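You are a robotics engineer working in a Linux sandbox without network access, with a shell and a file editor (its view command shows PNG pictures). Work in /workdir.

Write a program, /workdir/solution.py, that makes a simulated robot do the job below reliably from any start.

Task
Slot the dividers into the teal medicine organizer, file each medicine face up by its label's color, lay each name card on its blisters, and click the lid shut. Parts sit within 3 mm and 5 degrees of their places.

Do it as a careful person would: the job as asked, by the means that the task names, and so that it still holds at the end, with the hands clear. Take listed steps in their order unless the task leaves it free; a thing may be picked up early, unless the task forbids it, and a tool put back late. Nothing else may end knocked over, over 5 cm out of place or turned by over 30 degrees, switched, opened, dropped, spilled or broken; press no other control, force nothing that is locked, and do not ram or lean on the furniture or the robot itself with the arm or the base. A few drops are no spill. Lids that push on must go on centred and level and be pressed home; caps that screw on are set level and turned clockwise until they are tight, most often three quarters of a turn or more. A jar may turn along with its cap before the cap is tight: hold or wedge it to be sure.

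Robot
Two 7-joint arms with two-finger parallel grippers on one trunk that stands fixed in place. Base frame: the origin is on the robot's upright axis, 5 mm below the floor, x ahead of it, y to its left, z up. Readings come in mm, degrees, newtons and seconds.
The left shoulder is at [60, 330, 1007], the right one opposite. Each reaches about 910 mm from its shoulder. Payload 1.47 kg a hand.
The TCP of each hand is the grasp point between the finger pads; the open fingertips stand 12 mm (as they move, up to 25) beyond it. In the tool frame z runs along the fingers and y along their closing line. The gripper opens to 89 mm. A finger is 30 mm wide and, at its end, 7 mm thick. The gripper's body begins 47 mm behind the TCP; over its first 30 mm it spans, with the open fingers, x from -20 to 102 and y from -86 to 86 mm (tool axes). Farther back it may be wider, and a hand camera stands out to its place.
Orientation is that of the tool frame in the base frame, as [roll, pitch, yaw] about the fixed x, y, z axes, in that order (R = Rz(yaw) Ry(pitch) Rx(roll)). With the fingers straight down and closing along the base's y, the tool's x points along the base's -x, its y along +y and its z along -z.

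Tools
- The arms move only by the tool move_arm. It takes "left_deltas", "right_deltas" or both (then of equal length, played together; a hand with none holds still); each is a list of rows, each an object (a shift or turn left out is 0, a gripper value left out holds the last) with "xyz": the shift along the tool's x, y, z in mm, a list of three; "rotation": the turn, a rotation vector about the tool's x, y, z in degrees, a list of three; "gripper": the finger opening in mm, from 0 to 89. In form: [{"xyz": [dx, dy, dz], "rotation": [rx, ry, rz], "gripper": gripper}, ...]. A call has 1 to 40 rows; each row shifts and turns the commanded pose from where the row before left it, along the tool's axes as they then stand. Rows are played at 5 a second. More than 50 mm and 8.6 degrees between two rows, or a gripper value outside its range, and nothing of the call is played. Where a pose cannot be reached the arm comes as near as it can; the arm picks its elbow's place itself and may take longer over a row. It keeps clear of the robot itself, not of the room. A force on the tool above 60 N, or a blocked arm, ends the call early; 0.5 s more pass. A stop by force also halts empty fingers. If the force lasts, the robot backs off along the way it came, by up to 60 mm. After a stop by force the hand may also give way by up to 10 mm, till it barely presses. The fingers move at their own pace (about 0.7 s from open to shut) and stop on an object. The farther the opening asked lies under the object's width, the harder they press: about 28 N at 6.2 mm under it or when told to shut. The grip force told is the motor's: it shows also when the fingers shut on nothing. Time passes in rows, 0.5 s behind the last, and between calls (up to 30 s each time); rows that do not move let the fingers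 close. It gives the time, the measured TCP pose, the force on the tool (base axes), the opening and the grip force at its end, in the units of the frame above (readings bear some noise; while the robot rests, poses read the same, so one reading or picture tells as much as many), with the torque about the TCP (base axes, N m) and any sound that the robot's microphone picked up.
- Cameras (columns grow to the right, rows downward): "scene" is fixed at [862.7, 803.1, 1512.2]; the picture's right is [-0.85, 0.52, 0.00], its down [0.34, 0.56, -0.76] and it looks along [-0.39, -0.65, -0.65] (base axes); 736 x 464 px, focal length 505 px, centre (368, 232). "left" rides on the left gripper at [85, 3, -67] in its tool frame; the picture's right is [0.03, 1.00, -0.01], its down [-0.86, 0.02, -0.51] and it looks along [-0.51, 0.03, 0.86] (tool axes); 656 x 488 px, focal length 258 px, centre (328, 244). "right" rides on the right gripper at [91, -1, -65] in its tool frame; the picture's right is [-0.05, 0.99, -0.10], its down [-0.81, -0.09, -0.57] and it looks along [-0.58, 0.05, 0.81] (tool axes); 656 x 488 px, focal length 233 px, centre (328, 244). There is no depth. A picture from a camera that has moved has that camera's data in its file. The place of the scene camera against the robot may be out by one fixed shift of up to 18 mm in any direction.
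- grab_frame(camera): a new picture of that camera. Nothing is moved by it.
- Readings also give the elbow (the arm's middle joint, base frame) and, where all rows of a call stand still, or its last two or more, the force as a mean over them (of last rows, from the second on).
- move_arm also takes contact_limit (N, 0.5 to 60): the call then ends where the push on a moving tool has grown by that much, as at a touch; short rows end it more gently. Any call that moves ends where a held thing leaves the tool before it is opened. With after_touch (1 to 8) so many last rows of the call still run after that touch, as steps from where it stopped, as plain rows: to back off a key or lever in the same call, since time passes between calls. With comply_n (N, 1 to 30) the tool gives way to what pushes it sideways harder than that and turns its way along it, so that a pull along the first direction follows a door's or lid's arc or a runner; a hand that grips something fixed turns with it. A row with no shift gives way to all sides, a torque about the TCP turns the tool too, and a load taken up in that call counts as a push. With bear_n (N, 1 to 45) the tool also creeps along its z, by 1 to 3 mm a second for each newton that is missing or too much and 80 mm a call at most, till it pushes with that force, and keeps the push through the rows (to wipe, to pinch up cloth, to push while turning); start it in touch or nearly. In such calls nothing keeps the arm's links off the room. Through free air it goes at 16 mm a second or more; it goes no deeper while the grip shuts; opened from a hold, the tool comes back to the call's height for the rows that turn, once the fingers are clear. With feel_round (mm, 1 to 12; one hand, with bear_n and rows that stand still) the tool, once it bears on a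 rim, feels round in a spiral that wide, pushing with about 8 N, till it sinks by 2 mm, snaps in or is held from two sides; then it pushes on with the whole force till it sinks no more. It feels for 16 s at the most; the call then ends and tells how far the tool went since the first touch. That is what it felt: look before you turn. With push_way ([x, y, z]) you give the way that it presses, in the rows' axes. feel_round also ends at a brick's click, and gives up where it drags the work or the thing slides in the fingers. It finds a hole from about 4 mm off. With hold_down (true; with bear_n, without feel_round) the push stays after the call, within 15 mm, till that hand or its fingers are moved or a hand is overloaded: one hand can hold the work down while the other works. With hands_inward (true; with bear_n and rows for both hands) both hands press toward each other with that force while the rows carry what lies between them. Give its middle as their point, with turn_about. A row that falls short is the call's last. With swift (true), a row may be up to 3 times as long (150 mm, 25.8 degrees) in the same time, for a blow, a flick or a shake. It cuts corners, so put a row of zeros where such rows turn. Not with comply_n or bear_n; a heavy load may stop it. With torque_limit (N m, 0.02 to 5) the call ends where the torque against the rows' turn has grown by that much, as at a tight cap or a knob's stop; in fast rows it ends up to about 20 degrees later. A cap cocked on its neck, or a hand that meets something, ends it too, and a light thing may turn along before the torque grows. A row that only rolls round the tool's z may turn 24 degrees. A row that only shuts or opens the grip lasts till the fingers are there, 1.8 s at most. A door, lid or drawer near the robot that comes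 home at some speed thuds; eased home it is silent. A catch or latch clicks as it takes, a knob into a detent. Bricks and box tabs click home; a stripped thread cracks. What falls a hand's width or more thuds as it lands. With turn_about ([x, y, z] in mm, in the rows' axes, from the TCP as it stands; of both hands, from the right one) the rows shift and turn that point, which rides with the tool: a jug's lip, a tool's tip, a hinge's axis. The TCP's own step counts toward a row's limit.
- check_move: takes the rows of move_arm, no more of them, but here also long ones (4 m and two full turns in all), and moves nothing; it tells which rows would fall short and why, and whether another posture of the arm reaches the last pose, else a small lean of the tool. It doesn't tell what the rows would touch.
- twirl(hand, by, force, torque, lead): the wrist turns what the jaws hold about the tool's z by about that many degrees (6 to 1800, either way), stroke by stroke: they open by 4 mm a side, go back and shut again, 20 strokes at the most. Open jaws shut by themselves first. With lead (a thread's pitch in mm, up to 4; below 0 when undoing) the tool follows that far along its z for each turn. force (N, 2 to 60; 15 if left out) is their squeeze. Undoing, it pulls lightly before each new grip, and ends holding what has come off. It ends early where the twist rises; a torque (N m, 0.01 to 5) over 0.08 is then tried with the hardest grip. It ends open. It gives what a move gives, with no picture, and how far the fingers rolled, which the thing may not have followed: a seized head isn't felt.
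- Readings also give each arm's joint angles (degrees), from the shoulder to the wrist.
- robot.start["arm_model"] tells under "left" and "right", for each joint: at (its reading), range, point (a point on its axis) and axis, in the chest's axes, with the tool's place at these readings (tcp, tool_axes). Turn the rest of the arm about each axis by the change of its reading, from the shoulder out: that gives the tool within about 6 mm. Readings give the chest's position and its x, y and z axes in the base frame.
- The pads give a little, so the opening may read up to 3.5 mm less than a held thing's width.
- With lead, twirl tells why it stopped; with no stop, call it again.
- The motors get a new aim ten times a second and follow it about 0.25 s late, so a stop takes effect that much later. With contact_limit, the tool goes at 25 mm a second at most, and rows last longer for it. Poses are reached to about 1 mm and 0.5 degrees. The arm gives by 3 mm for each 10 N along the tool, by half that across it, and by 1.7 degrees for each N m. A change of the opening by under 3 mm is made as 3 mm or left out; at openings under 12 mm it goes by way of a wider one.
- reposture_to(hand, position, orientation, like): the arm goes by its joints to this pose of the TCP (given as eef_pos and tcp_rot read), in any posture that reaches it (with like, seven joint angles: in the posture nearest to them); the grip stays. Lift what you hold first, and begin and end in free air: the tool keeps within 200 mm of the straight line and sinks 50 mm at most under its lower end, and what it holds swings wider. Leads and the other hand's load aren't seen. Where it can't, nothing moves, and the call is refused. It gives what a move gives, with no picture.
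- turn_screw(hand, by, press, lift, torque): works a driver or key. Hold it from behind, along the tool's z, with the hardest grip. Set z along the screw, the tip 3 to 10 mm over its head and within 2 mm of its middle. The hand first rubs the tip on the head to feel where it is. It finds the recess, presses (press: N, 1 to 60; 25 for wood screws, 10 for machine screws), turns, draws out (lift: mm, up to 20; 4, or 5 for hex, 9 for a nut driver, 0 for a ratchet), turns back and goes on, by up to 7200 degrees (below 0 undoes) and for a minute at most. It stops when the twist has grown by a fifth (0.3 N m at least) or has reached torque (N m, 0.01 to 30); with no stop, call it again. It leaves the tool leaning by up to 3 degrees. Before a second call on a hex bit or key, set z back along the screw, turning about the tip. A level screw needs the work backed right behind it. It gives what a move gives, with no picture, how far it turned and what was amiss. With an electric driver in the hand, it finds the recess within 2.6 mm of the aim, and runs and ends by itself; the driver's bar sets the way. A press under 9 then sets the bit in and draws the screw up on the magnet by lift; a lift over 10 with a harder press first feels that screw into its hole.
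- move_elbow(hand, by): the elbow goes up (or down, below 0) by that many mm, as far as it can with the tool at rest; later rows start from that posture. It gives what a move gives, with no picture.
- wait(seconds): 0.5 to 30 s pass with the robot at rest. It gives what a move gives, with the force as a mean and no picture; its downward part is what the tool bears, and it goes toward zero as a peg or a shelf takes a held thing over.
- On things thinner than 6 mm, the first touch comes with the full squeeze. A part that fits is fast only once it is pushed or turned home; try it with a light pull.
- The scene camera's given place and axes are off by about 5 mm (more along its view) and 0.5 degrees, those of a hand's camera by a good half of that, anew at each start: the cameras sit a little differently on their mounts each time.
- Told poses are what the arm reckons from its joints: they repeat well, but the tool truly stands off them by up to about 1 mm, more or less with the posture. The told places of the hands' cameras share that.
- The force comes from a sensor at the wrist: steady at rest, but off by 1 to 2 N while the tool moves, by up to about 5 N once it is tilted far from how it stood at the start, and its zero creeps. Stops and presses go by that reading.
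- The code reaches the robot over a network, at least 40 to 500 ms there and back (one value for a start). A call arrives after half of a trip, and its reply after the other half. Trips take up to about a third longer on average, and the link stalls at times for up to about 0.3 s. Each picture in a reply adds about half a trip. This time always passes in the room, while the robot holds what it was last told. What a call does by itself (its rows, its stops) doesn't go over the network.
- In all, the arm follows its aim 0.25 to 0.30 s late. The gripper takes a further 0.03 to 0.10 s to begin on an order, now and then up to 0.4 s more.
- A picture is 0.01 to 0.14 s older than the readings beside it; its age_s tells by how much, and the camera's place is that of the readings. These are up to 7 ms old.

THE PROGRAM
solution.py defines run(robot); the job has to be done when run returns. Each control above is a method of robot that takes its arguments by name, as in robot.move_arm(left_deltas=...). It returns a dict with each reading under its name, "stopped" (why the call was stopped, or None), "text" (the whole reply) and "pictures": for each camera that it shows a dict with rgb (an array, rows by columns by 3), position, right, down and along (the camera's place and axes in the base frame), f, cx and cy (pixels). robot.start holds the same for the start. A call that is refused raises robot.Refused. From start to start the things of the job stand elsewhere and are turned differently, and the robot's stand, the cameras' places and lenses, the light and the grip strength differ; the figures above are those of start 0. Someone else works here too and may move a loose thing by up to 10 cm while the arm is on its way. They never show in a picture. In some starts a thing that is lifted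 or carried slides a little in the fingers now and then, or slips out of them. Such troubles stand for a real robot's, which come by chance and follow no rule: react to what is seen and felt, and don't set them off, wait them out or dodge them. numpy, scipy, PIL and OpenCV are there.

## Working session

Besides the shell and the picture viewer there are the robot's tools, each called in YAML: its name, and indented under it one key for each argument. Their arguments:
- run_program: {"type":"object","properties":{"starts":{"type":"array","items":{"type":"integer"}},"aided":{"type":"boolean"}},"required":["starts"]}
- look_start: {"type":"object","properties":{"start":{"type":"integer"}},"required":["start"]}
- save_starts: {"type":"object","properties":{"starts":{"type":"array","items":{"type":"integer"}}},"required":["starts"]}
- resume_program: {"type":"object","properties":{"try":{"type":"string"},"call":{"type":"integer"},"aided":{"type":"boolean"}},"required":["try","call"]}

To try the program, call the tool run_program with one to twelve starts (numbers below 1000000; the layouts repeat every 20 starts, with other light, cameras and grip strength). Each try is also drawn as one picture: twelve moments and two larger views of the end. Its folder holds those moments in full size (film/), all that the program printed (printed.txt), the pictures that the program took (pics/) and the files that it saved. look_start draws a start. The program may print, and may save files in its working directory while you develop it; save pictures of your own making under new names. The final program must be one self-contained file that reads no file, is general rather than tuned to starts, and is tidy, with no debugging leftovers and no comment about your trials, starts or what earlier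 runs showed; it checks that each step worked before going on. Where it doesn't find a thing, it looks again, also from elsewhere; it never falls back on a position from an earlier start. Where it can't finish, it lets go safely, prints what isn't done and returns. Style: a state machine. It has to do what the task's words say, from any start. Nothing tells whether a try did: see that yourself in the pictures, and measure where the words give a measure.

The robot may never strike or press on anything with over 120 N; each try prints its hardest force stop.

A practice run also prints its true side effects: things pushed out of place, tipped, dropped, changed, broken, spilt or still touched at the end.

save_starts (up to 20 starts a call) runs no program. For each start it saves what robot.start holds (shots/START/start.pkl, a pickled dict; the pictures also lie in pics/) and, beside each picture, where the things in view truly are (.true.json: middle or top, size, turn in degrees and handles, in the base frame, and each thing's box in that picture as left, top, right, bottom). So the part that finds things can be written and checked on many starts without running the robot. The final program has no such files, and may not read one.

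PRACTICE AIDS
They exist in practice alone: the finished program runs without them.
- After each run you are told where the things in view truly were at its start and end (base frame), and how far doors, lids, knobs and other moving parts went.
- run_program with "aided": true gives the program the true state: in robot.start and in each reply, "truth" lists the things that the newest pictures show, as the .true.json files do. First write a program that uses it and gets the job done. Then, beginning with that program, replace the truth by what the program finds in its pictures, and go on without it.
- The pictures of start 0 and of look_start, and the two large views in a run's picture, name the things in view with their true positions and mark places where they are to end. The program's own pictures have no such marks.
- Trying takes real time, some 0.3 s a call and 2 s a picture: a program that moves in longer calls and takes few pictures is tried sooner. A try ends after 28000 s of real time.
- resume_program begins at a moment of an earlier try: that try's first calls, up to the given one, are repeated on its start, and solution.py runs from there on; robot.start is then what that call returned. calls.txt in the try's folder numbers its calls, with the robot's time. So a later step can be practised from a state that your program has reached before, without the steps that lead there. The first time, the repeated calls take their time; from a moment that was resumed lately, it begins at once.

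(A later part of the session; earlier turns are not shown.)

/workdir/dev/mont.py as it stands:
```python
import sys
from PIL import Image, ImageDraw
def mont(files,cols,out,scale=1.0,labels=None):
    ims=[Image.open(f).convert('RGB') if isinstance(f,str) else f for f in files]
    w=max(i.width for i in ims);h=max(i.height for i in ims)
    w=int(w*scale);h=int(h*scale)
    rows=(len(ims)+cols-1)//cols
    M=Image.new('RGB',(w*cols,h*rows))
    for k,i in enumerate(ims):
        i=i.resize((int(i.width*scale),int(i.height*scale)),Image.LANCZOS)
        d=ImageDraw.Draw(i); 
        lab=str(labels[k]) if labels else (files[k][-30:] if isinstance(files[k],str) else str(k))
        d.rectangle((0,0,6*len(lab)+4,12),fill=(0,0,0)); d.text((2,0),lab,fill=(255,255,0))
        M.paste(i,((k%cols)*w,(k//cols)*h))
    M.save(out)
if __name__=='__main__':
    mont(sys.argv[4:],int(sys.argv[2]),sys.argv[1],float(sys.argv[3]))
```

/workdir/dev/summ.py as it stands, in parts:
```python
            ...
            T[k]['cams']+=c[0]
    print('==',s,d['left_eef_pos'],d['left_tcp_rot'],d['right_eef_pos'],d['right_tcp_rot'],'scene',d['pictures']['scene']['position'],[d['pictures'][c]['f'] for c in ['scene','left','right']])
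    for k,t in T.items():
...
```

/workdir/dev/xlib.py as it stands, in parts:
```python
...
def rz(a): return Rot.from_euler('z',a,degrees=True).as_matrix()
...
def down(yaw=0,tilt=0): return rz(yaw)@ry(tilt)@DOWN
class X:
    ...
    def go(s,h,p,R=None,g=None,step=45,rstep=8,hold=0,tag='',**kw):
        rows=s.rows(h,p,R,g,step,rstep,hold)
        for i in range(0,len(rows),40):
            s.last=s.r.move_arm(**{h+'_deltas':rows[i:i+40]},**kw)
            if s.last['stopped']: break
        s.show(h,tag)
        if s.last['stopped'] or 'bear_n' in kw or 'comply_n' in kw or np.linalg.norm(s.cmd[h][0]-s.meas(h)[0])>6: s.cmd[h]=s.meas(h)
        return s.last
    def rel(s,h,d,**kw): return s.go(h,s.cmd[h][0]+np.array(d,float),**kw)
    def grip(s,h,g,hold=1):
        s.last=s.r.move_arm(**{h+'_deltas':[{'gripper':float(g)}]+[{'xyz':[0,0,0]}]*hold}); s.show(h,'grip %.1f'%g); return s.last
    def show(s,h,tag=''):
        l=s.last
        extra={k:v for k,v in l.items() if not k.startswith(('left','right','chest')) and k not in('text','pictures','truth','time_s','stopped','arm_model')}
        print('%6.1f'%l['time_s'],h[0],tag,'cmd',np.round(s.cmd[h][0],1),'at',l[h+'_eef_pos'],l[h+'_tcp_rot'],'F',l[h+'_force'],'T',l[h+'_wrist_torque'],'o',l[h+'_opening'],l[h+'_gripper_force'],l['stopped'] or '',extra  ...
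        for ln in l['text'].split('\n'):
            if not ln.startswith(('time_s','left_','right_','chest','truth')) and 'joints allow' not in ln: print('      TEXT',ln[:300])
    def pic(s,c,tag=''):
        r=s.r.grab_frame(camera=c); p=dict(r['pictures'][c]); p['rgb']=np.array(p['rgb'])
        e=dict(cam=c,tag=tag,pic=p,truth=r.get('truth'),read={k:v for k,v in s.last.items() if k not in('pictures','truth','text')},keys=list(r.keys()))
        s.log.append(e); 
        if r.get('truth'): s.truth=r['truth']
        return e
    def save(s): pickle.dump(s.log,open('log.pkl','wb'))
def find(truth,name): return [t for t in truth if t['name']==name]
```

View /workdir/tmp/a.png

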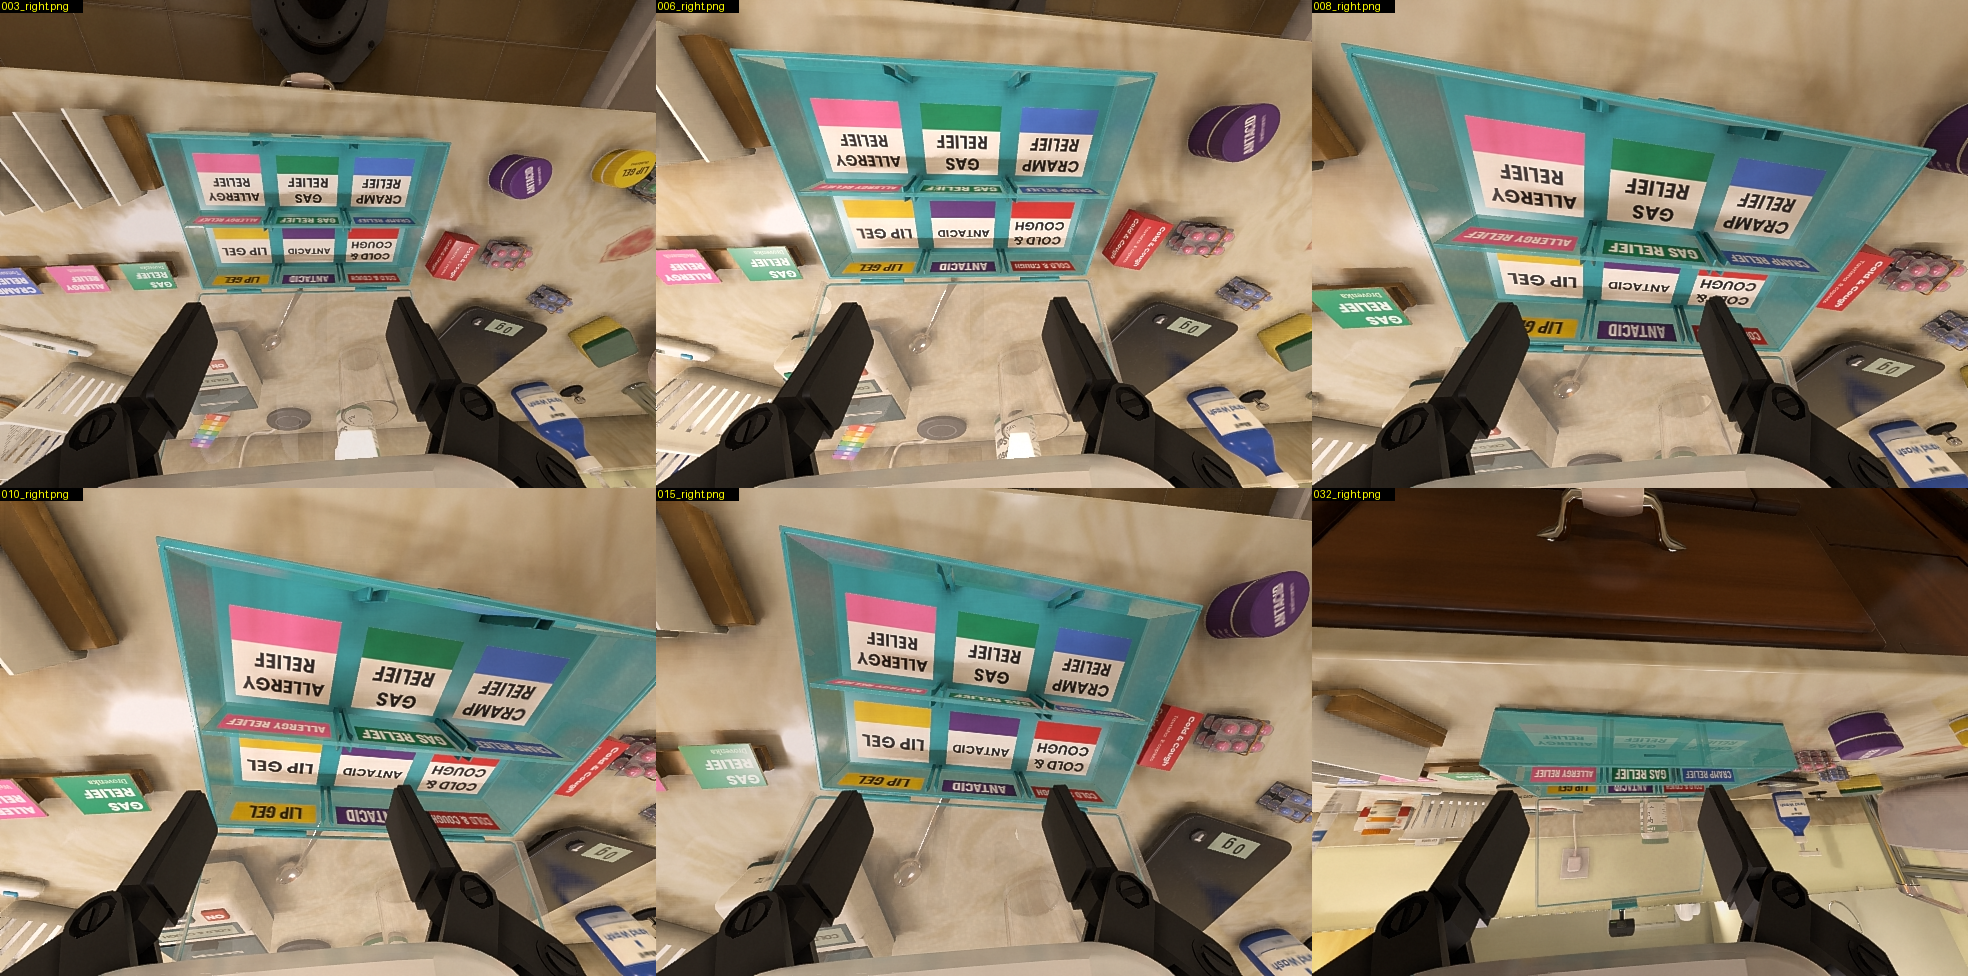

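View /workdir/runs/004_start9/film.png

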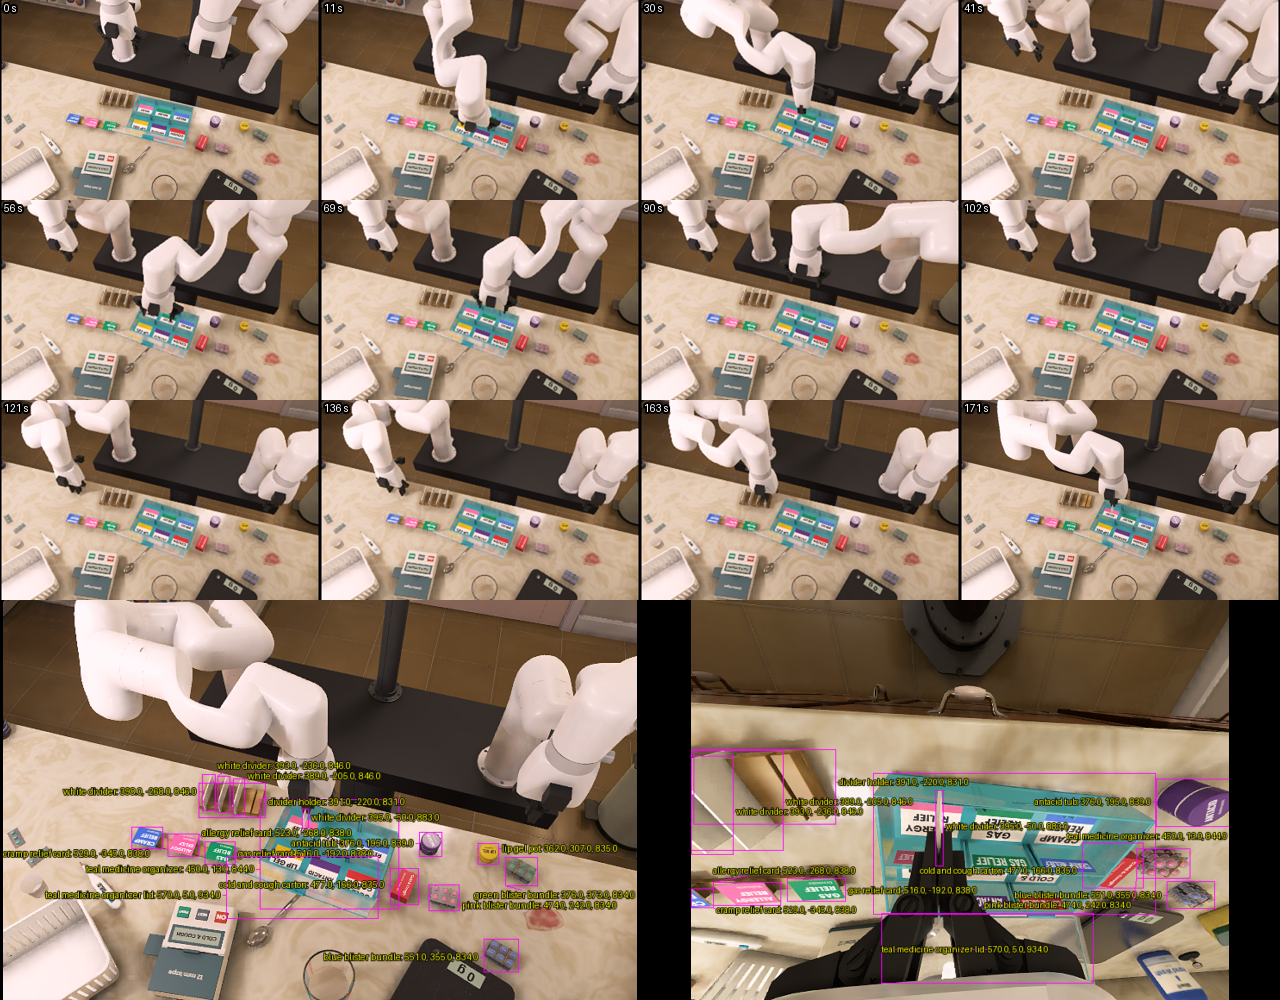

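```bash
cd /workdir && cat > dev/vlib.py <<'E'
import numpy as np, cv2, pickle, sys
from PIL import Image
sys.path.insert(0,'/workdir/dev')
from xlib import *
from mont import mont
def camR(p):
    R=np.array([p['right'],p['down'],p['along']],float); u,_,v=np.linalg.svd(R); return u@v
def proj(p,P):
    q=(np.asarray(P,float)-p['position'])@camR(p).T
    return q[...,:2]/q[...,2:]*p['f']+[p['cx']-.5,p['cy']-.5]
def rect(p,o,a,b,ra,rb,s):
    A=np.arange(ra[0],ra[1],1/s)+.5/s;B=np.arange(rb[0],rb[1],1/s)+.5/s
    P=np.array(o)+A[None,:,None]*np.array(a)+B[:,None,None]*np.array(b)
    uv=proj(p,P).astype(np.float32)
    return cv2.remap(p['rgb'],uv[...,0],uv[...,1],cv2.INTER_CUBIC)
def grid(im,ra,rb,s,st=10):
    im=im.copy()
    for v in range(int(np.ceil(ra[0]/st))*st,int(ra[1]),st):
        x=int((v-ra[0])*s); cv2.line(im,(x,0),(x,8),(255,255,0),1); cv2.putText(im,str(v),(x-8,20),0,.35,(255,255,0))
        for w in range(int(np.ceil(rb[0]/st))*st,int(rb[1]),st):
            cv2.circle(im,(x,int((w-rb[0])*s)),1,(255,0,0),-1)
    for v in range(int(np.ceil(rb[0]/st))*st,int(rb[1]),st):
        y=int((v-rb[0])*s); cv2.line(im,(0,y),(8,y),(255,255,0),1); cv2.putText(im,str(v),(10,y+4),0,.35,(255,255,0))
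    return im
def load(r): return pickle.load(open(f'/workdir/runs/{r}/log.pkl','rb'))
E
cat > dev/g1.py <<'E'
from vlib import *
L=load('004_start9')
R=rz(-4);o=np.array([450,13,823.])
ims=[]
for i in (5,25):
    p=L[i]['pic']
    ims.append(Image.fromarray(grid(rect(p,o+[0,0,2.3],R[:,1],R[:,0],(-125,125),(-85,85),7),(-125,125),(-85,85),7)))
mont(ims,1,'/workdir/tmp/a.png',0.85)
E
cd dev; python3 g1.py
```

```text
(no output)
```

View /workdir/tmp/a.png

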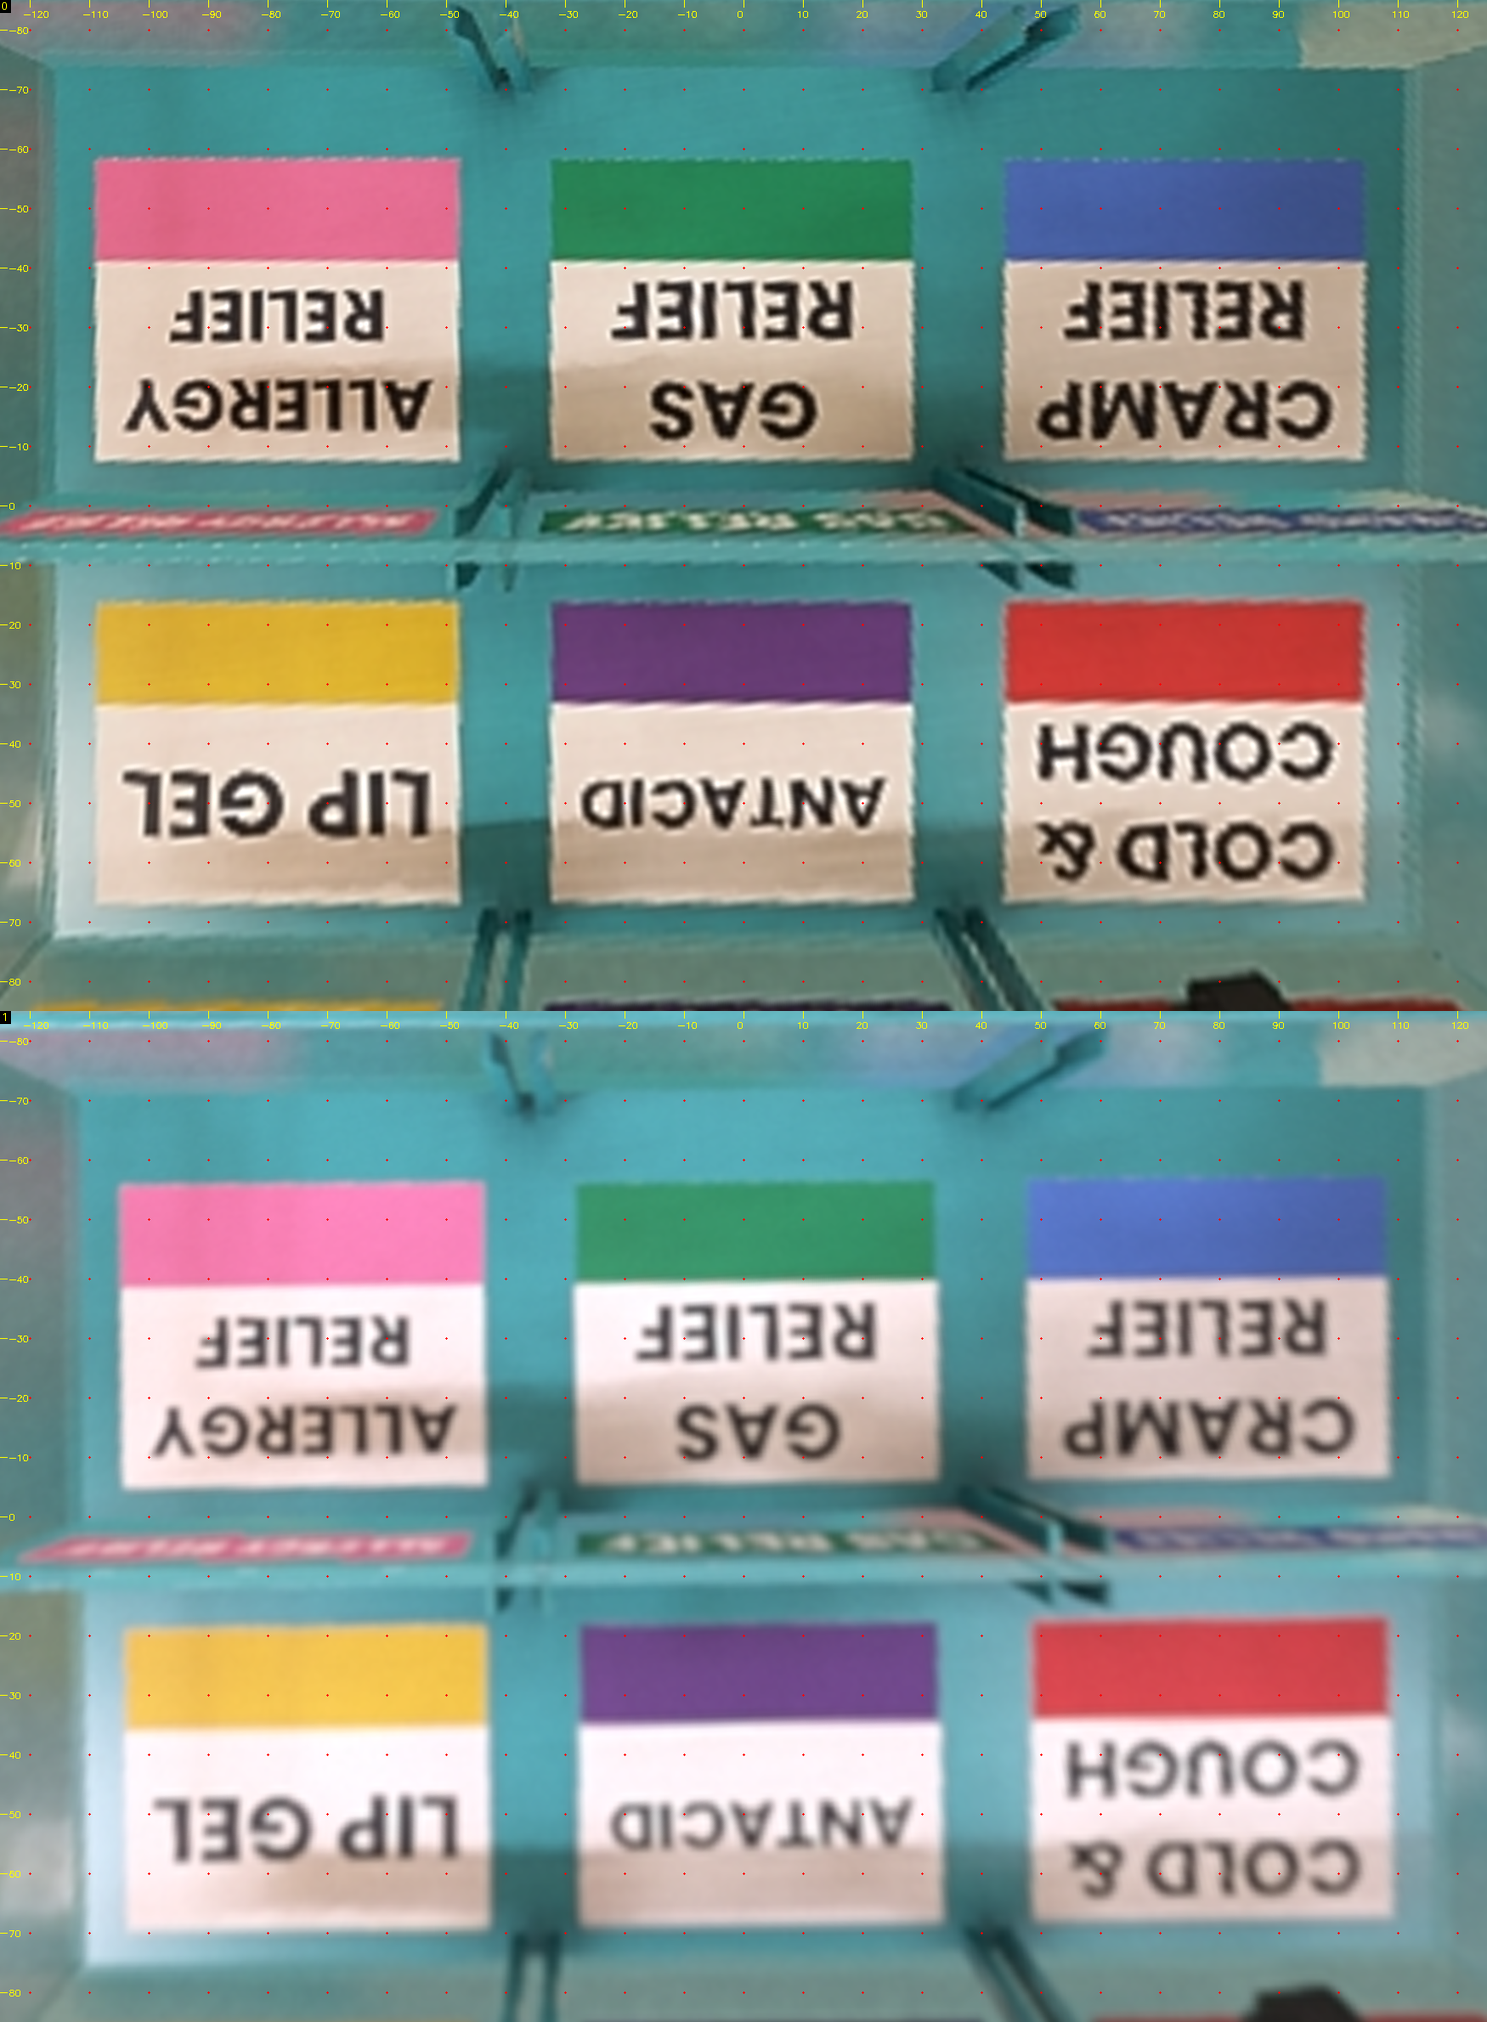

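```bash
cd /workdir && python3 - <<'E'
s=open('dev/xlib.py').read()
s=s.replace(",l['stopped'] or '',extra or '')",",(l['stopped'] or '')[:60])")
s=s.replace("('time_s','left_','right_','chest','truth')","('time_s','left_','right_','chest','truth','stopped in')")
open('dev/xlib.py','w').write(s)
E
cat > dev/e3.py <<'E'
def run(robot):
    x=X(robot); T=robot.start['truth']
    def thing(n,cam='scene'):
        e=x.pic(cam); r=find(e['truth'],n)
        if not r: r=find(x.pic('scene')['truth'],n)
        print('   truth',r[0] if r else None); return r[0] if r else find(T,n)[0]
    o=find(T,'teal medicine organizer')[0]; z0=o['foot_top_z'][0]
    def O(a,b,z): return np.array([*(np.array(o['centre'])+rz(o['yaw']+90)@[a,b,0])[:2],z0+z])
    def wrap(a,m): return (a+m/2)%m-m/2
    hard=o['centre'][1]>60
    try:
        x.go('right',[350,-400,1050])
        h='left'
        for n,w,g,cell in [('pink blister bundle',48,0 if hard else 46,(-37,-76)),('cold and cough carton',54,0 if hard else 52,(37,76)),('green blister bundle',48,40 if hard else 47,(-37,0))]:
            t=find(T,n)[0]
            x.go(h,[*t['centre'][:2],z0+80],down(wrap(t['yaw']+90,180)),g=w+10); t=thing(n,h)
            x.go(h,[*t['centre'][:2],z0+80],down(wrap(t['yaw']+90,180)))
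            x.go(h,[*t['centre'][:2],z0+28],step=15); x.grip(h,g,2); x.rel(h,[0,0,60],step=15)
            x.go(h,O(*cell,88),down(o['yaw']+90)); o=thing('teal medicine organizer',h)
            x.go(h,O(*cell,80),down(o['yaw']+90))
            x.go(h,O(*cell,27),contact_limit=3,step=5); x.grip(h,w+3,1); thing(n,h); x.rel(h,[0,0,60],step=15); thing(n,h)
        x.go(h,[350,400,1050])
        h='right'
        for n,g,cell in [('allergy relief card',0 if hard else 37.6,(-37,-76)),('gas relief card',35 if hard else 37.2,(-37,0)),('cramp relief card',36 if hard else 36.8,(-37,76))]:
            t=find(T,n)[0]
            x.go(h,[*t['centre'][:2],z0+80],down(t['yaw']),g=48); t=thing(n,h)
            x.go(h,[*t['centre'][:2],z0+80],down(t['yaw']))
            x.go(h,[*t['centre'][:2],t['centre'][2]+24-4],step=15); x.grip(h,g,2); x.pic(h); x.rel(h,[0,0,50],step=15); thing(n,h)
            x.go(h,O(*cell,88),down(o['yaw']))
            x.go(h,O(*cell,27),contact_limit=2,step=5); x.grip(h,44,1); x.rel(h,[0,0,60],step=15); thing(n,h)
        x.go(h,[350,-400,1050],down(0))
        h='left'
        def lid(a,r,off,v=30):
            a=np.radians(a); return O(77+-r*np.cos(a)+off*np.sin(a),v,43+r*np.sin(a)+off*np.cos(a))
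        R=down(o['yaw']+90); tip=np.array([15,0,25])
        x.go(h,O(100,30,260),R,g=0)
        x.go(h,O(195,30,230)); x.go(h,O(195,30,175))
        for a in (122,115,105,95,85,70,50,30,15,8):
            x.go(h,lid(a,140,3)-R@tip,step=8,contact_limit=10,tag='lid %d'%a); thing('teal medicine organizer lid')
        x.go(h,O(-62,0,85))
        for f in (2,6,12,20,30,42):
            x.go(h,O(-62,0,55),step=1,contact_limit=f,tag='press %d'%f); thing('teal medicine organizer lid',h); x.rel(h,[0,0,8])
        x.rel(h,[-50,0,100]);thing('teal medicine organizer lid',h)
    finally: x.save()
E
cat dev/xlib.py dev/e3.py > solution.py
```

```text
(no output)
```

run_program:
  starts: [19,4]
  aided: true

```text
start 19: the program ran to its end; ended at 166 s after 129 calls; force stops 0; side effects: none; picture: runs/005_start19/film.png
truly, at the start (base frame, mm): teal medicine organizer middle [436.0, 56.0, 847.0], turned -90.0 degrees; white divider middle [431.0, -143.0, 849.0], turned 81.0 degrees; white divider middle [426.0, -175.0, 849.0], turned 81.0 degrees; white divider middle [421.0, -207.0, 849.0], turned 81.0 degrees; white divider middle [416.0, -238.0, 849.0], turned 81.0 degrees; cold and cough carton middle [378.0, 314.0, 838.0], turned -82.0 degrees; antacid tub middle [516.0, 337.0, 842.0], turned -6.0 degrees; lip gel pot middle [526.0, 269.0, 838.0], turned -85.0 degrees; blue blister bundle middle [416.0, 465.0, 836.0], turned 81.0 degrees; cramp relief card middle [610.0, -257.0, 839.0], turned -76.0 degrees; green blister bundle middle [603.0, 422.0, 836.0], turned -109.0 degrees; gas relief card middle [567.0, -87.0, 839.0], turned -76.0 degrees; pink blister bundle middle [389.0, 232.0, 836.0], turned -173.0 degrees; allergy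 relief card middle [588.0, -172.0, 839.0], turned -76.0 degrees; divider holder middle [424.0, -191.0, 833.0], turned -99.0 degrees; teal medicine organizer lid middle [556.0, 56.0, 937.0], turned to 122.0 degrees (shut 0.0, open 122.0)
truly, at the end (base frame, mm): teal medicine organizer middle [518.0, 38.0, 853.0], turned -77.0 degrees; white divider middle [431.0, -143.0, 849.0], turned 81.0 degrees; white divider middle [426.0, -175.0, 849.0], turned 81.0 degrees; white divider middle [421.0, -207.0, 849.0], turned 81.0 degrees; white divider middle [416.0, -238.0, 849.0], turned 81.0 degrees; cold and cough carton middle [534.0, 121.0, 843.0], turned -76.0 degrees; antacid tub middle [516.0, 337.0, 842.0], turned -6.0 degrees; lip gel pot middle [526.0, 269.0, 838.0], turned -85.0 degrees; blue blister bundle middle [416.0, 465.0, 836.0], turned 81.0 degrees; cramp relief card middle [566.0, -175.0, 836.0], turned -49.0 degrees; green blister bundle middle [485.0, 106.0, 842.0], turned -77.0 degrees; gas relief card middle [568.0, -84.0, 840.0], turned -70.0 degrees; pink blister bundle middle [389.0, 232.0, 836.0], turned -173.0 degrees; allergy relief card middle [504.0, -28.0, 841.0], turned -94.0 degrees; divider holder middle [424.0, -191.0, 833.0], turned -99.0 degrees; teal medicine organizer lid middle [635.0, 71.0, 943.0], turned to 122.0 degrees (shut 0.0, open 122.0)
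truly, parts that move: teal medicine organizer lid turns from 0 (shut) to 122 (open) degrees: 122 at the start, 122 to 122 on the way, 122 at the end; scale tare button slides from 0 (shut) to 2 (open) mm: -0 at the start, -0 to -0 on the way, -0 at the end; left drawer slides from 0 (shut) to 340 (open) mm: 0 at the start, 0 to 0 on the way, 0 at the end; print key slides from 0 (shut) to 2 (open) mm: -0 at the start, -0 to -0 on the way, -0 at the end; printer power key slides from 0 (shut) to 2 (open) mm: -0 at the start, -0 to -0 on the way, -0 at the end; thermometer key slides from 0 (shut) to 1 (open) mm: -0 at the start, -0 to -0 on the way, -0 at the end
 3
 156.8 l press 20 cmd [374.  58. 881.] at [374.8, 58.8, 880.8] [179.9, 0.0, -180.0] F [-0.1, 0.3, -0.3] T [-0.06, -0.03, 0.01] o 0.0 23.1 
      TEXT hardest press of base, trunk or arm so far: 57 N
      TEXT stops so far: 3
   truth {'name': 'teal medicine organizer lid', 'centre': [635.0, 71.0, 943.0], 'handles': [[675.0, 84.0, 1012.0]], 'moves': 'turns', 'axis': [-0.22, 0.97, -0.06], 'pivot': [593.0, 57.0, 875.0], 'now': 122.0, 'shut_open': [0.0, 122.0]}
 157.8 l  cmd [374.  58. 889.] at [374.4, 59.0, 888.2] [179.9, 0.0, -180.0] F [-0.4, 0.4, -0.3] T [-0.07, -0.07, 0.01] o 0.0 22.7 
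      TEXT hardest press of base, trunk or arm so far: 57 N
      TEXT stops so far: 3
 160.0 l press 30 cmd [374.  58. 881.] at [374.8, 58.9, 880.7] [179.9, 0.0, -180.0] F [-0.3, 0.5, -0.1] T [-0.08, -0.05, 0.02] o 0.0 22.6 
      TEXT hardest press of base, trunk or arm so far: 57 N
      TEXT stops so far: 3
   truth {'name': 'teal medicine organizer lid', 'centre': [635.0, 71.0, 943.0], 'handles': [[675.0, 84.0, 1012.0]], 'moves': 'turns', 'axis': [-0.22, 0.97, -0.06], 'pivot': [593.0, 57.0, 875.0], 'now': 122.0, 'shut_open': [0.0, 122.0]}
 160.9 l  cmd [374.  58. 889.] at [374.4, 59.2, 888.4] [179.9, 0.0, -180.0] F [-0.3, 0.3, -0.3] T [-0.06, -0.05, 0.01] o 0.0 22.5 
      TEXT hardest press of base, trunk or arm so far: 57 N
      TEXT stops so far: 3
 163.2 l press 42 cmd [374.  58. 881.] at [374.9, 58.9, 880.5] [179.9, 0.0, -180.0] F [-0.2, 0.6, -0.2] T [-0.1, -0.03, 0.01] o 0.0 22.4 
      TEXT hardest press of base, trunk or arm so far: 57 N
      TEXT stops so far: 3
   truth {'name': 'teal medicine organizer lid', 'centre': [635.0, 71.0, 943.0], 'handles': [[675.0, 84.0, 1012.0]], 'moves': 'turns', 'axis': [-0.22, 0.97, -0.06], 'pivot': [593.0, 57.0, 875.0], 'now': 122.0, 'shut_open': [0.0, 122.0]}
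 164.1 l  cmd [374.  58. 889.] at [374.6, 58.8, 888.3] [179.9, 0.0, -180.0] F [-0.3, 0.3, -0.3] T [-0.06, -0.05, 0.01] o 0.0 22.8 
      TEXT hardest press of base, trunk or arm so far: 57 N
      TEXT stops so far: 3
 165.5 l  cmd [324.  58. 989.] at [324.1, 59.5, 988.7] [180.0, 0.1, -180.0] F [-0.2, 0.4, -0.3] T [-0.07, -0.03, 0.01] o 0.0 22.7 
      TEXT hardest press of base, trunk or arm so far: 57 N
      TEXT stops so far: 3
   truth {'name': 'teal medicine organizer lid', 'centre': [635.0, 71.0, 943.0], 'handles': [[675.0, 84.0, 1012.0]], 'moves': 'turns', 'axis': [-0.22, 0.97, -0.06], 'pivot': [593.0, 57.0, 875.0], 'now': 122.0, 'shut_open': [0.0, 122.0]}

start 4: the program ran to its end; ended at 153 s after 134 calls; force stops 0; side effects: thermometer tipped; mc divider on the floor; mc gas card on the floor; thermometer was pushed out of place; teaspoon was pushed out of place; softgels was pushed out of place; picture: runs/005_start4/film.png
truly, at the start (base frame, mm): teal medicine organizer middle [419.0, 71.0, 847.0], turned -91.0 degrees; white divider middle [368.0, -128.0, 844.0], turned 93.0 degrees; white divider middle [353.0, -179.0, 849.0], turned 96.0 degrees; white divider middle [356.0, -211.0, 849.0], turned 96.0 degrees; white divider middle [359.0, -243.0, 849.0], turned 96.0 degrees; cold and cough carton middle [566.0, 210.0, 838.0], turned -94.0 degrees; antacid tub middle [505.0, 416.0, 842.0], turned 99.0 degrees; lip gel pot middle [382.0, 253.0, 838.0], turned -84.0 degrees; blue blister bundle middle [437.0, 320.0, 837.0], turned 35.0 degrees; cramp relief card middle [446.0, -271.0, 841.0], turned -101.0 degrees; green blister bundle middle [533.0, 302.0, 837.0], turned -11.0 degrees; gas relief card middle [478.0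, -104.0, 841.0], turned -101.0 degrees; pink blister bundle middle [442.0, 237.0, 837.0], turned -144.0 degrees; allergy relief card middle [462.0, -188.0, 841.0], turned -101.0 degrees; divider holder middle [354.0, -195.0, 834.0], turned -84.0 degrees; teal medicine organizer lid middle [539.0, 69.0, 938.0], turned to 122.0 degrees (shut 0.0, open 122.0)
truly, at the end (base frame, mm): teal medicine organizer middle [431.0, -201.0, 876.0], turned 7.0 degrees; white divider middle [368.0, -128.0, 844.0], turned 93.0 degrees; white divider middle [343.0, -214.0, 849.0], turned 96.0 degrees; white divider middle [65.0, -238.0, 741.0], turned 136.0 degrees; cold and cough carton middle [619.0, 195.0, 838.0], turned -92.0 degrees; antacid tub middle [505.0, 416.0, 842.0], turned 99.0 degrees; lip gel pot middle [382.0, 253.0, 838.0], turned -84.0 degrees; blue blister bundle middle [437.0, 320.0, 837.0], turned 35.0 degrees; cramp relief card middle [540.0, -199.0, 827.0], turned -27.0 degrees; green blister bundle middle [470.0, -219.0, 864.0], turned -1.0 degrees; gas relief card middle [133.0, -224.0, 25.0], turned -111.0 degrees; pink blister bundle middle [519.0, -220.0, 855.0], turned 7.0 degrees; allergy relief card middle [525.0, -343.0, 827.0], turned 47.0 degrees; teal medicine organizer lid middle [430.0, -71.0, 953.0], turned to 122.0 degrees (shut 0.0, open 122.0); card rest middle [485.0, -324.0, 834.0], turned 36.0 degrees; scale tare button middle [629.0, 253.0, 846.0], slid to -0.0 (shut 0.0, open 2.0)
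truly, parts that move: teal medicine organizer lid turns from 0 (shut) to 122 (open) degrees: 122 at the start, 122 to 122 on the way, 122 at the end; thermometer key slides from 0 (shut) to 1 (open) mm: -0 at the start, -0 to -0 on the way, -0 at the end; scale tare button slides from 0 (shut) to 2 (open) mm: -0 at the start, -0 to -0 on the way, -0 at the end; printer power key slides from 0 (shut) to 2 (open) mm: -0 at the start, -0 to -0 on the way, -0 at the end; next name key slides from 0 (shut) to 2 (open) mm: -0 at the start, -0 to -0 on the way, -0 at the end
8, 0.4, 179.1] F [0.0, -0.4, -0.4] T [0.05, -0.01, -0.01] o 0.0 18.6 
 142.1 l press 12 cmd [461.  140.1 881. ] at [461.3, 139.5, 880.5] [-179.8, 0.3, 179.1] F [0.3, -0.3, -0.5] T [0.05, 0.04, 0.0] o 0.0 17.9 
   truth {'name': 'teal medicine organizer lid', 'centre': [430.0, -71.0, 953.0], 'handles': [[436.0, -21.0, 1016.0]], 'moves': 'turns', 'axis': [-0.97, -0.13, 0.2], 'pivot': [423.0, -122.0, 890.0], 'now': 122.0, 'shut_open': [0.0, 122.0]}
 143.0 l  cmd [461.  140.1 889. ] at [461.2, 139.6, 887.5] [-179.8, 0.4, 179.1] F [-0.1, -0.2, -0.5] T [0.02, -0.02, 0.0] o 0.0 17.9 
 145.2 l press 20 cmd [461.  140.1 881. ] at [461.6, 139.3, 880.2] [-179.8, 0.3, 179.1] F [0.4, -0.4, -0.4] T [0.07, 0.05, 0.0] o 0.0 18.0 
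   truth {'name': 'teal medicine organizer lid', 'centre': [430.0, -71.0, 953.0], 'handles': [[436.0, -21.0, 1016.0]], 'moves': 'turns', 'axis': [-0.97, -0.13, 0.2], 'pivot': [423.0, -122.0, 890.0], 'now': 122.0, 'shut_open': [0.0, 122.0]}
 146.0 l  cmd [461.  140.1 889. ] at [461.0, 139.8, 887.6] [-179.8, 0.4, 179.1] F [-0.2, -0.2, -0.1] T [0.03, -0.05, -0.01] o 0.0 17.2 
 148.2 l press 30 cmd [461.  140.1 881. ] at [461.2, 139.4, 880.2] [-179.8, 0.3, 179.1] F [0.4, -0.1, -0.1] T [0.02, 0.06, 0.0] o 0.0 18.2 
   truth {'name': 'teal medicine organizer lid', 'centre': [430.0, -71.0, 953.0], 'handles': [[436.0, -21.0, 1016.0]], 'moves': 'turns', 'axis': [-0.97, -0.13, 0.2], 'pivot': [423.0, -122.0, 890.0], 'now': 122.0, 'shut_open': [0.0, 122.0]}
 149.1 l  cmd [461.  140.1 889. ] at [461.1, 139.5, 888.1] [-179.8, 0.4, 179.1] F [0.0, -0.3, -0.2] T [0.05, -0.01, 0.0] o 0.0 17.7 
 151.3 l press 42 cmd [461.  140.1 881. ] at [461.3, 139.4, 880.4] [-179.8, 0.3, 179.1] F [0.0, -0.4, -0.3] T [0.07, -0.02, -0.01] o 0.0 17.9 
   truth {'name': 'teal medicine organizer lid', 'centre': [430.0, -71.0, 953.0], 'handles': [[436.0, -21.0, 1016.0]], 'moves': 'turns', 'axis': [-0.97, -0.13, 0.2], 'pivot': [423.0, -122.0, 890.0], 'now': 122.0, 'shut_open': [0.0, 122.0]}
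 152.2 l  cmd [461.  140.1 889. ] at [461.0, 139.6, 887.5] [-179.8, 0.4, 179.1] F [0.0, -0.2, -0.2] T [0.03, 0.0, 0.0] o 0.0 18.3 
 153.4 l  cmd [411.  140.1 989. ] at [410.4, 140.4, 987.9] [-179.7, 0.5, 179.1] F [0.3, -0.3, -0.5] T [0.07, 0.03, 0.01] o 0.0 17.6 
   truth {'name': 'teal medicine organizer lid', 'centre': [430.0, -71.0, 953.0], 'handles': [[436.0, -21.0, 1016.0]], 'moves': 'turns', 'axis': [-0.97, -0.13, 0.2], 'pivot': [423.0, -122.0, 890.0], 'now': 122.0, 'shut_open': [0.0, 122.0]}
```

```bash
cd /workdir; cat > dev/pp.py <<'E'
import sys,re
for l in open(sys.argv[1]):
    if 'TEXT hardest' in l or 'TEXT stops' in l: continue
    l=re.sub(r"'size'.*?\], ","",l); l=re.sub(r", 'foot_top_z.*","",l); l=re.sub(r" T \[.*?\]","",l); l=re.sub(r"'handles'.*'now'","now",l);l=re.sub(r"[\[\],'{}]|name|centre|cmd","",l); l=re.sub(' +',' ',l)
    print(l.rstrip()[:190])
E
python3 dev/pp.py runs/005_start19/printed.txt | head -82
```

```text
 2.1 r 350. -400. 1050. at 349.4 -400.0 1049.2 180.0 0.0 -180.0 F 0.1 0.0 0.2 o 88.8 0.0
 5.9 l 389. 232. 906. at 384.1 227.6 935.2 179.9 0.0 102.9 F 0.3 0.0 -0.2 o 58.0 0.0 stopped in row 11 (left hand): the arm was blocked (forearm
 TEXT left hand out of reach approached as far as the arm can: row 11 (row 11: joint 2 7 at its end (1 is at the shoulder); short by 16.0 mm and 5.0 degrees)
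 TEXT the left forearm leant on something up to 48 N
 truth : pink blister bundle : 389.0 232.0 836.0 yaw: -173.0 tilt: 0
 6.9 l 389. 232. 906. at 385.2 229.7 932.7 179.4 -0.5 102.4 F 0.2 0.1 -0.1 o 58.0 0.0 stopped in row 1 (left hand): the arm was blocked (forearm o
 TEXT left hand out of reach approached as far as the arm can: row 1 (row 1: joint 2 7 at its end (1 is at the shoulder); short by 22.0 mm and 4.0 degrees)
 TEXT the left forearm leant on something up to 42 N
 8.7 l 389. 232. 854. at 387.5 235.3 947.4 178.0 -0.9 103.1 F 0.3 0.0 -0.1 o 58.0 0.1 stopped in row 2 (left hand): the arm was blocked (forearm o
 TEXT left hand out of reach approached as far as the arm can: row 2 (row 2: joint 2 7 at its end (1 is at the shoulder); short by 8.0 mm and 0.0 degrees)
 TEXT the left forearm leant on something up to 57 N
 10.1 l grip 46.0 387.5 235.3 947.4 at 387.6 235.5 947.1 178.0 -0.9 103.1 F 0.3 0.1 -0.2 o 46.0 0.0
 11.6 l 387.5 235.3 1007.4 at 386.8 235.2 1007.0 178.0 -0.9 103.1 F 0.3 0.0 -0.1 o 46.0 0.1
 14.2 l 399. -20. 914. at 399.1 -20.1 913.8 179.8 -0.2 -179.9 F -0.1 0.2 -0.4 o 46.0 0.1
 truth : teal medicine organizer : 436.0 56.0 847.0 yaw: -90.0 tilt: 0
 15.2 l 399. -20. 906. at 398.7 -20.3 906.0 180.0 -0.1 179.9 F 0.3 0.2 -0.2 o 46.0 0.1
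 17.1 l 399. -20. 853. at 398.5 -21.0 883.6 -179.9 -0.1 179.9 F 0.2 0.2 0.6 o 46.0 0.1 stopped in row 7 (left hand): the force on the tool changed
 18.1 l grip 51.0 398.5 -21. 883.6 at 397.9 -20.0 883.5 -179.9 -0.1 179.9 F 0.1 0.1 -0.2 o 50.8 0.1
 truth : pink blister bundle : 389.0 232.0 836.0 yaw: -173.0 tilt: 0
 19.7 l 398.5 -21. 943.6 at 398.8 -20.3 943.9 -179.9 -0.2 179.9 F 0.2 -0.4 -0.2 o 50.8 0.1
 truth : pink blister bundle : 389.0 232.0 836.0 yaw: -173.0 tilt: 0
 22.2 l 378. 314. 906. at 377.2 314.9 906.4 -179.8 0.3 -172.0 F -0.1 0.1 -0.3 o 64.0 0.1
 truth : cold and cough carton : 378.0 314.0 838.0 yaw: -82.0 tilt: 0
 23.2 l 378. 314. 906. at 377.3 315.0 906.3 -179.9 0.3 -172.0 F 0.1 0.0 -0.3 o 64.0 0.1
 24.6 l 378. 314. 854. at 378.3 314.8 854.7 -180.0 0.1 -171.9 F 0.2 0.1 -0.1 o 64.0 0.0
 26.0 l grip 52.0 378. 314. 854. at 378.3 314.8 855.0 -180.0 0.1 -171.9 F 0.0 0.2 0.3 o 53.6 3.9
 27.5 l 378. 314. 914. at 377.6 314.7 914.9 -180.0 0.1 -171.9 F 0.1 0.1 -0.4 o 53.6 3.8
 29.9 l 473. 132. 914. at 472.7 133.6 914.5 179.9 -0.1 -179.8 F 0.1 0.0 -0.4 o 53.6 3.7
 truth : teal medicine organizer : 436.0 56.0 847.0 yaw: -90.0 tilt: 0
 31.7 l 473. 132. 906. at 472.9 132.7 906.9 179.9 -0.1 -179.8 F 0.1 0.2 -0.3 o 53.6 3.9
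 33.7 l 473. 132. 853. at 473.5 132.7 882.2 179.8 -0.1 -179.8 F -0.2 0.0 0.2 o 53.6 3.6 stopped in row 7 (left hand): the force on the tool changed
 34.7 l grip 57.0 473.5 132.7 882.2 at 473.4 132.5 882.3 179.8 -0.1 -179.8 F -0.3 -0.7 0.2 o 57.2 0.1
 truth : cold and cough carton : 473.0 133.0 842.0 yaw: -89.0 tilt: 0
 36.3 l 473.5 132.7 942.2 at 473.2 133.1 942.3 179.8 -0.1 -179.8 F 0.2 0.2 0.0 o 57.2 0.1
 truth : cold and cough carton : 473.0 134.0 842.0 yaw: -89.0 tilt: 0
 38.6 l 603. 422. 906. at 603.0 422.5 905.4 -179.6 0.0 160.9 F -0.2 0.0 0.5 o 57.2 0.1
 truth : green blister bundle : 603.0 422.0 836.0 yaw: -109.0 tilt: 0
 39.6 l 603. 422. 906. at 603.1 422.1 905.7 -179.8 0.1 161.0 F 0.2 0.1 -0.1 o 57.2 0.1
 41.0 l 603. 422. 854. at 603.4 422.1 854.0 -179.7 0.1 161.0 F 0.2 0.0 -0.1 o 57.2 0.0
 42.5 l grip 47.0 603. 422. 854. at 603.3 422.1 854.0 -179.8 0.1 161.0 F 0.1 0.0 -0.1 o 48.0 1.8
 43.9 l 603. 422. 914. at 603.1 421.6 913.9 -179.8 0.2 161.0 F -0.3 0.1 -0.1 o 48.0 1.4
 46.9 l 399. 56. 914. at 397.2 55.6 913.6 -179.9 0.3 -180.0 F -0.2 -0.1 -0.2 o 48.0 1.2
 truth : teal medicine organizer : 436.0 58.0 847.0 yaw: -90.0 tilt: 0
 47.9 l 399. 58. 906. at 398.0 58.5 905.2 180.0 0.2 179.9 F 0.3 0.2 -0.2 o 48.0 1.5
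 50.9 l 399. 58. 853. at 398.6 58.1 857.0 180.0 0.2 179.9 F 0.1 -0.1 -0.4 o 48.0 26.6 stopped in row 11 (left hand): the force on the tool changed
 52.1 l grip 51.0 398.6 58.1 857. at 398.4 58.4 857.9 180.0 0.2 179.9 F 0.1 -0.2 -0.2 o 50.8 0.0
 truth : green blister bundle : 398.0 58.0 840.0 yaw: -90.0 tilt: 0
 53.7 l 398.6 58.1 917. at 398.7 58.6 918.1 -179.9 0.2 179.9 F 0.2 0.1 -0.3 o 50.8 0.1
 truth : green blister bundle : 398.0 58.0 840.0 yaw: -90.0 tilt: 0
 56.4 l 350. 400. 1050. at 350.4 401.3 1049.8 180.0 0.3 179.9 F 0.2 0.0 -0.1 o 50.8 0.1
 59.2 r 588. -172. 906. at 587.3 -171.8 904.1 -180.0 0.1 103.9 F -0.2 -0.1 -0.1 o 48.0 0.0
 truth : allergy relief card : 588.0 -172.0 839.0 yaw: -76.0 tilt: 0
 60.1 r 588. -172. 906. at 587.0 -171.8 904.5 179.9 0.0 104.0 F 0.2 0.1 0.1 o 48.4 0.1
 61.6 r 588. -172. 859. at 587.2 -172.3 858.2 179.9 0.1 104.0 F -0.1 0.1 0.2 o 48.4 0.0
 63.0 r grip 37.6 588. -172. 859. at 587.1 -172.2 858.2 179.9 0.1 104.0 F -0.2 0.1 0.1 o 38.0 1.7
 64.6 r 588. -172. 909. at 587.0 -171.7 908.2 179.9 0.1 104.0 F -0.1 0.2 0.2 o 38.0 2.1
 truth : allergy relief card : 587.0 -172.0 890.0 yaw: -76.0 tilt: 4
 66.6 r 399. -18. 914. at 397.8 -17.9 912.3 179.8 0.1 90.2 F 0.0 -0.2 -0.1 o 38.0 1.7
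 70.1 r 399. -18. 853. at 398.0 -18.4 853.3 179.9 0.0 90.3 F 0.0 0.1 0.6 o 38.0 1.6 stopped in row 13 (right hand): the force on the tool change
 71.3 r grip 44.0 398. -18.4 853.3 at 398.1 -18.4 853.4 179.9 0.0 90.3 F 0.0 0.0 0.8 o 42.4 0.1
 72.8 r 398. -18.4 913.3 at 398.3 -18.2 912.7 179.9 0.0 90.3 F 0.2 0.2 -1.2 o 42.4 0.1
 truth : allergy relief card : 399.0 -27.0 888.0 yaw: -89.0 tilt: 18
 74.5 r 567. -87. 906. at 566.9 -88.7 904.6 -179.7 -0.4 103.9 F -1.1 -0.1 -0.1 o 42.4 0.0
 truth : gas relief card : 567.0 -87.0 839.0 yaw: -76.0 tilt: 0
 75.5 r 567. -87. 906. at 566.4 -88.4 904.7 -179.8 -0.2 103.8 F -1.1 0.0 -0.4 o 42.4 0.0
 76.9 r 567. -87. 859. at 569.5 -88.0 869.6 179.6 -0.5 103.4 F -4.2 -3.1 17.4 o 42.8 0.1
 78.6 r grip 37.2 569.5 -88. 869.6 at 570.2 -86.9 869.7 -179.9 0.3 103.9 F 0.7 0.1 3.4 o 36.4 0.0 stopped in row 2 (right hand): the held thing left the tool;
 80.1 r 569.5 -88. 919.6 at 569.5 -87.2 918.6 -179.9 0.3 103.9 F -0.1 0.1 0.1 o 37.2 0.2
 truth : gas relief card : 569.0 -86.0 840.0 yaw: -75.0 tilt: 3
 81.9 r 399. 58. 914. at 397.5 57.3 911.6 -179.6 0.7 90.3 F 0.1 -0.2 0.3 o 37.2 0.0
 85.6 r 399. 58. 853. at 397.7 56.6 849.8 -179.7 0.7 90.4 F 0.0 0.2 0.4 o 37.2 0.1 stopped in row 13 (right hand): the force on the tool change
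 86.8 r grip 44.0 397.7 56.6 849.8 at 397.7 56.6 849.8 -179.7 0.7 90.4 F 0.1 0.2 0.3 o 44.0 0.0
 88.3 r 397.7 56.6 909.8 at 397.4 56.5 909.7 -179.7 0.7 90.3 F -0.1 0.2 0.1 o 44.0 0.0
 truth : gas relief card : 569.0 -86.0 840.0 yaw: -75.0 tilt: 3
 90.8 r 610. -257. 906. at 609.2 -255.5 905.9 179.8 0.0 104.2 F 0.1 0.5 0.3 o 48.0 0.1
 truth : cramp relief card : 611.0 -257.0 839.0 yaw: -76.0 tilt: 0
 91.8 r 611. -257. 906. at 610.4 -257.1 905.8 179.8 0.1 104.0 F 0.0 0.3 0.2 o 48.0 0.2
 93.2 r 611. -257. 859. at 610.3 -257.4 859.2 179.9 0.1 104.1 F -0.1 0.0 0.2 o 48.0 0.0
 94.6 r grip 36.8 611. -257. 859. at 610.4 -257.3 859.3 179.9 0.1 104.1 F -0.1 0.1 0.2 o 38.0 6.4 stopped in row 3 (right hand): the held thing left the tool;
 96.8 r 611. -257. 909. at 610.5 -257.5 908.7 179.8 0.1 104.0 F -0.2 0.3 0.0 o 32.8 5.4
 truth : cramp relief card : 611.0 -257.0 894.0 yaw: -76.0 tilt: 0
 98.4 r 399. 134. 914. at 513.7 -81.0 911.3 179.9 0.3 97.5 F 0.2 -0.5 0.3 o 38.0 0.0 stopped in row 5 (right hand): the held thing left the tool;Exception ignored on flushing sys.stdout:
BrokenPipeError: [Errno 32] Broken pipe
```

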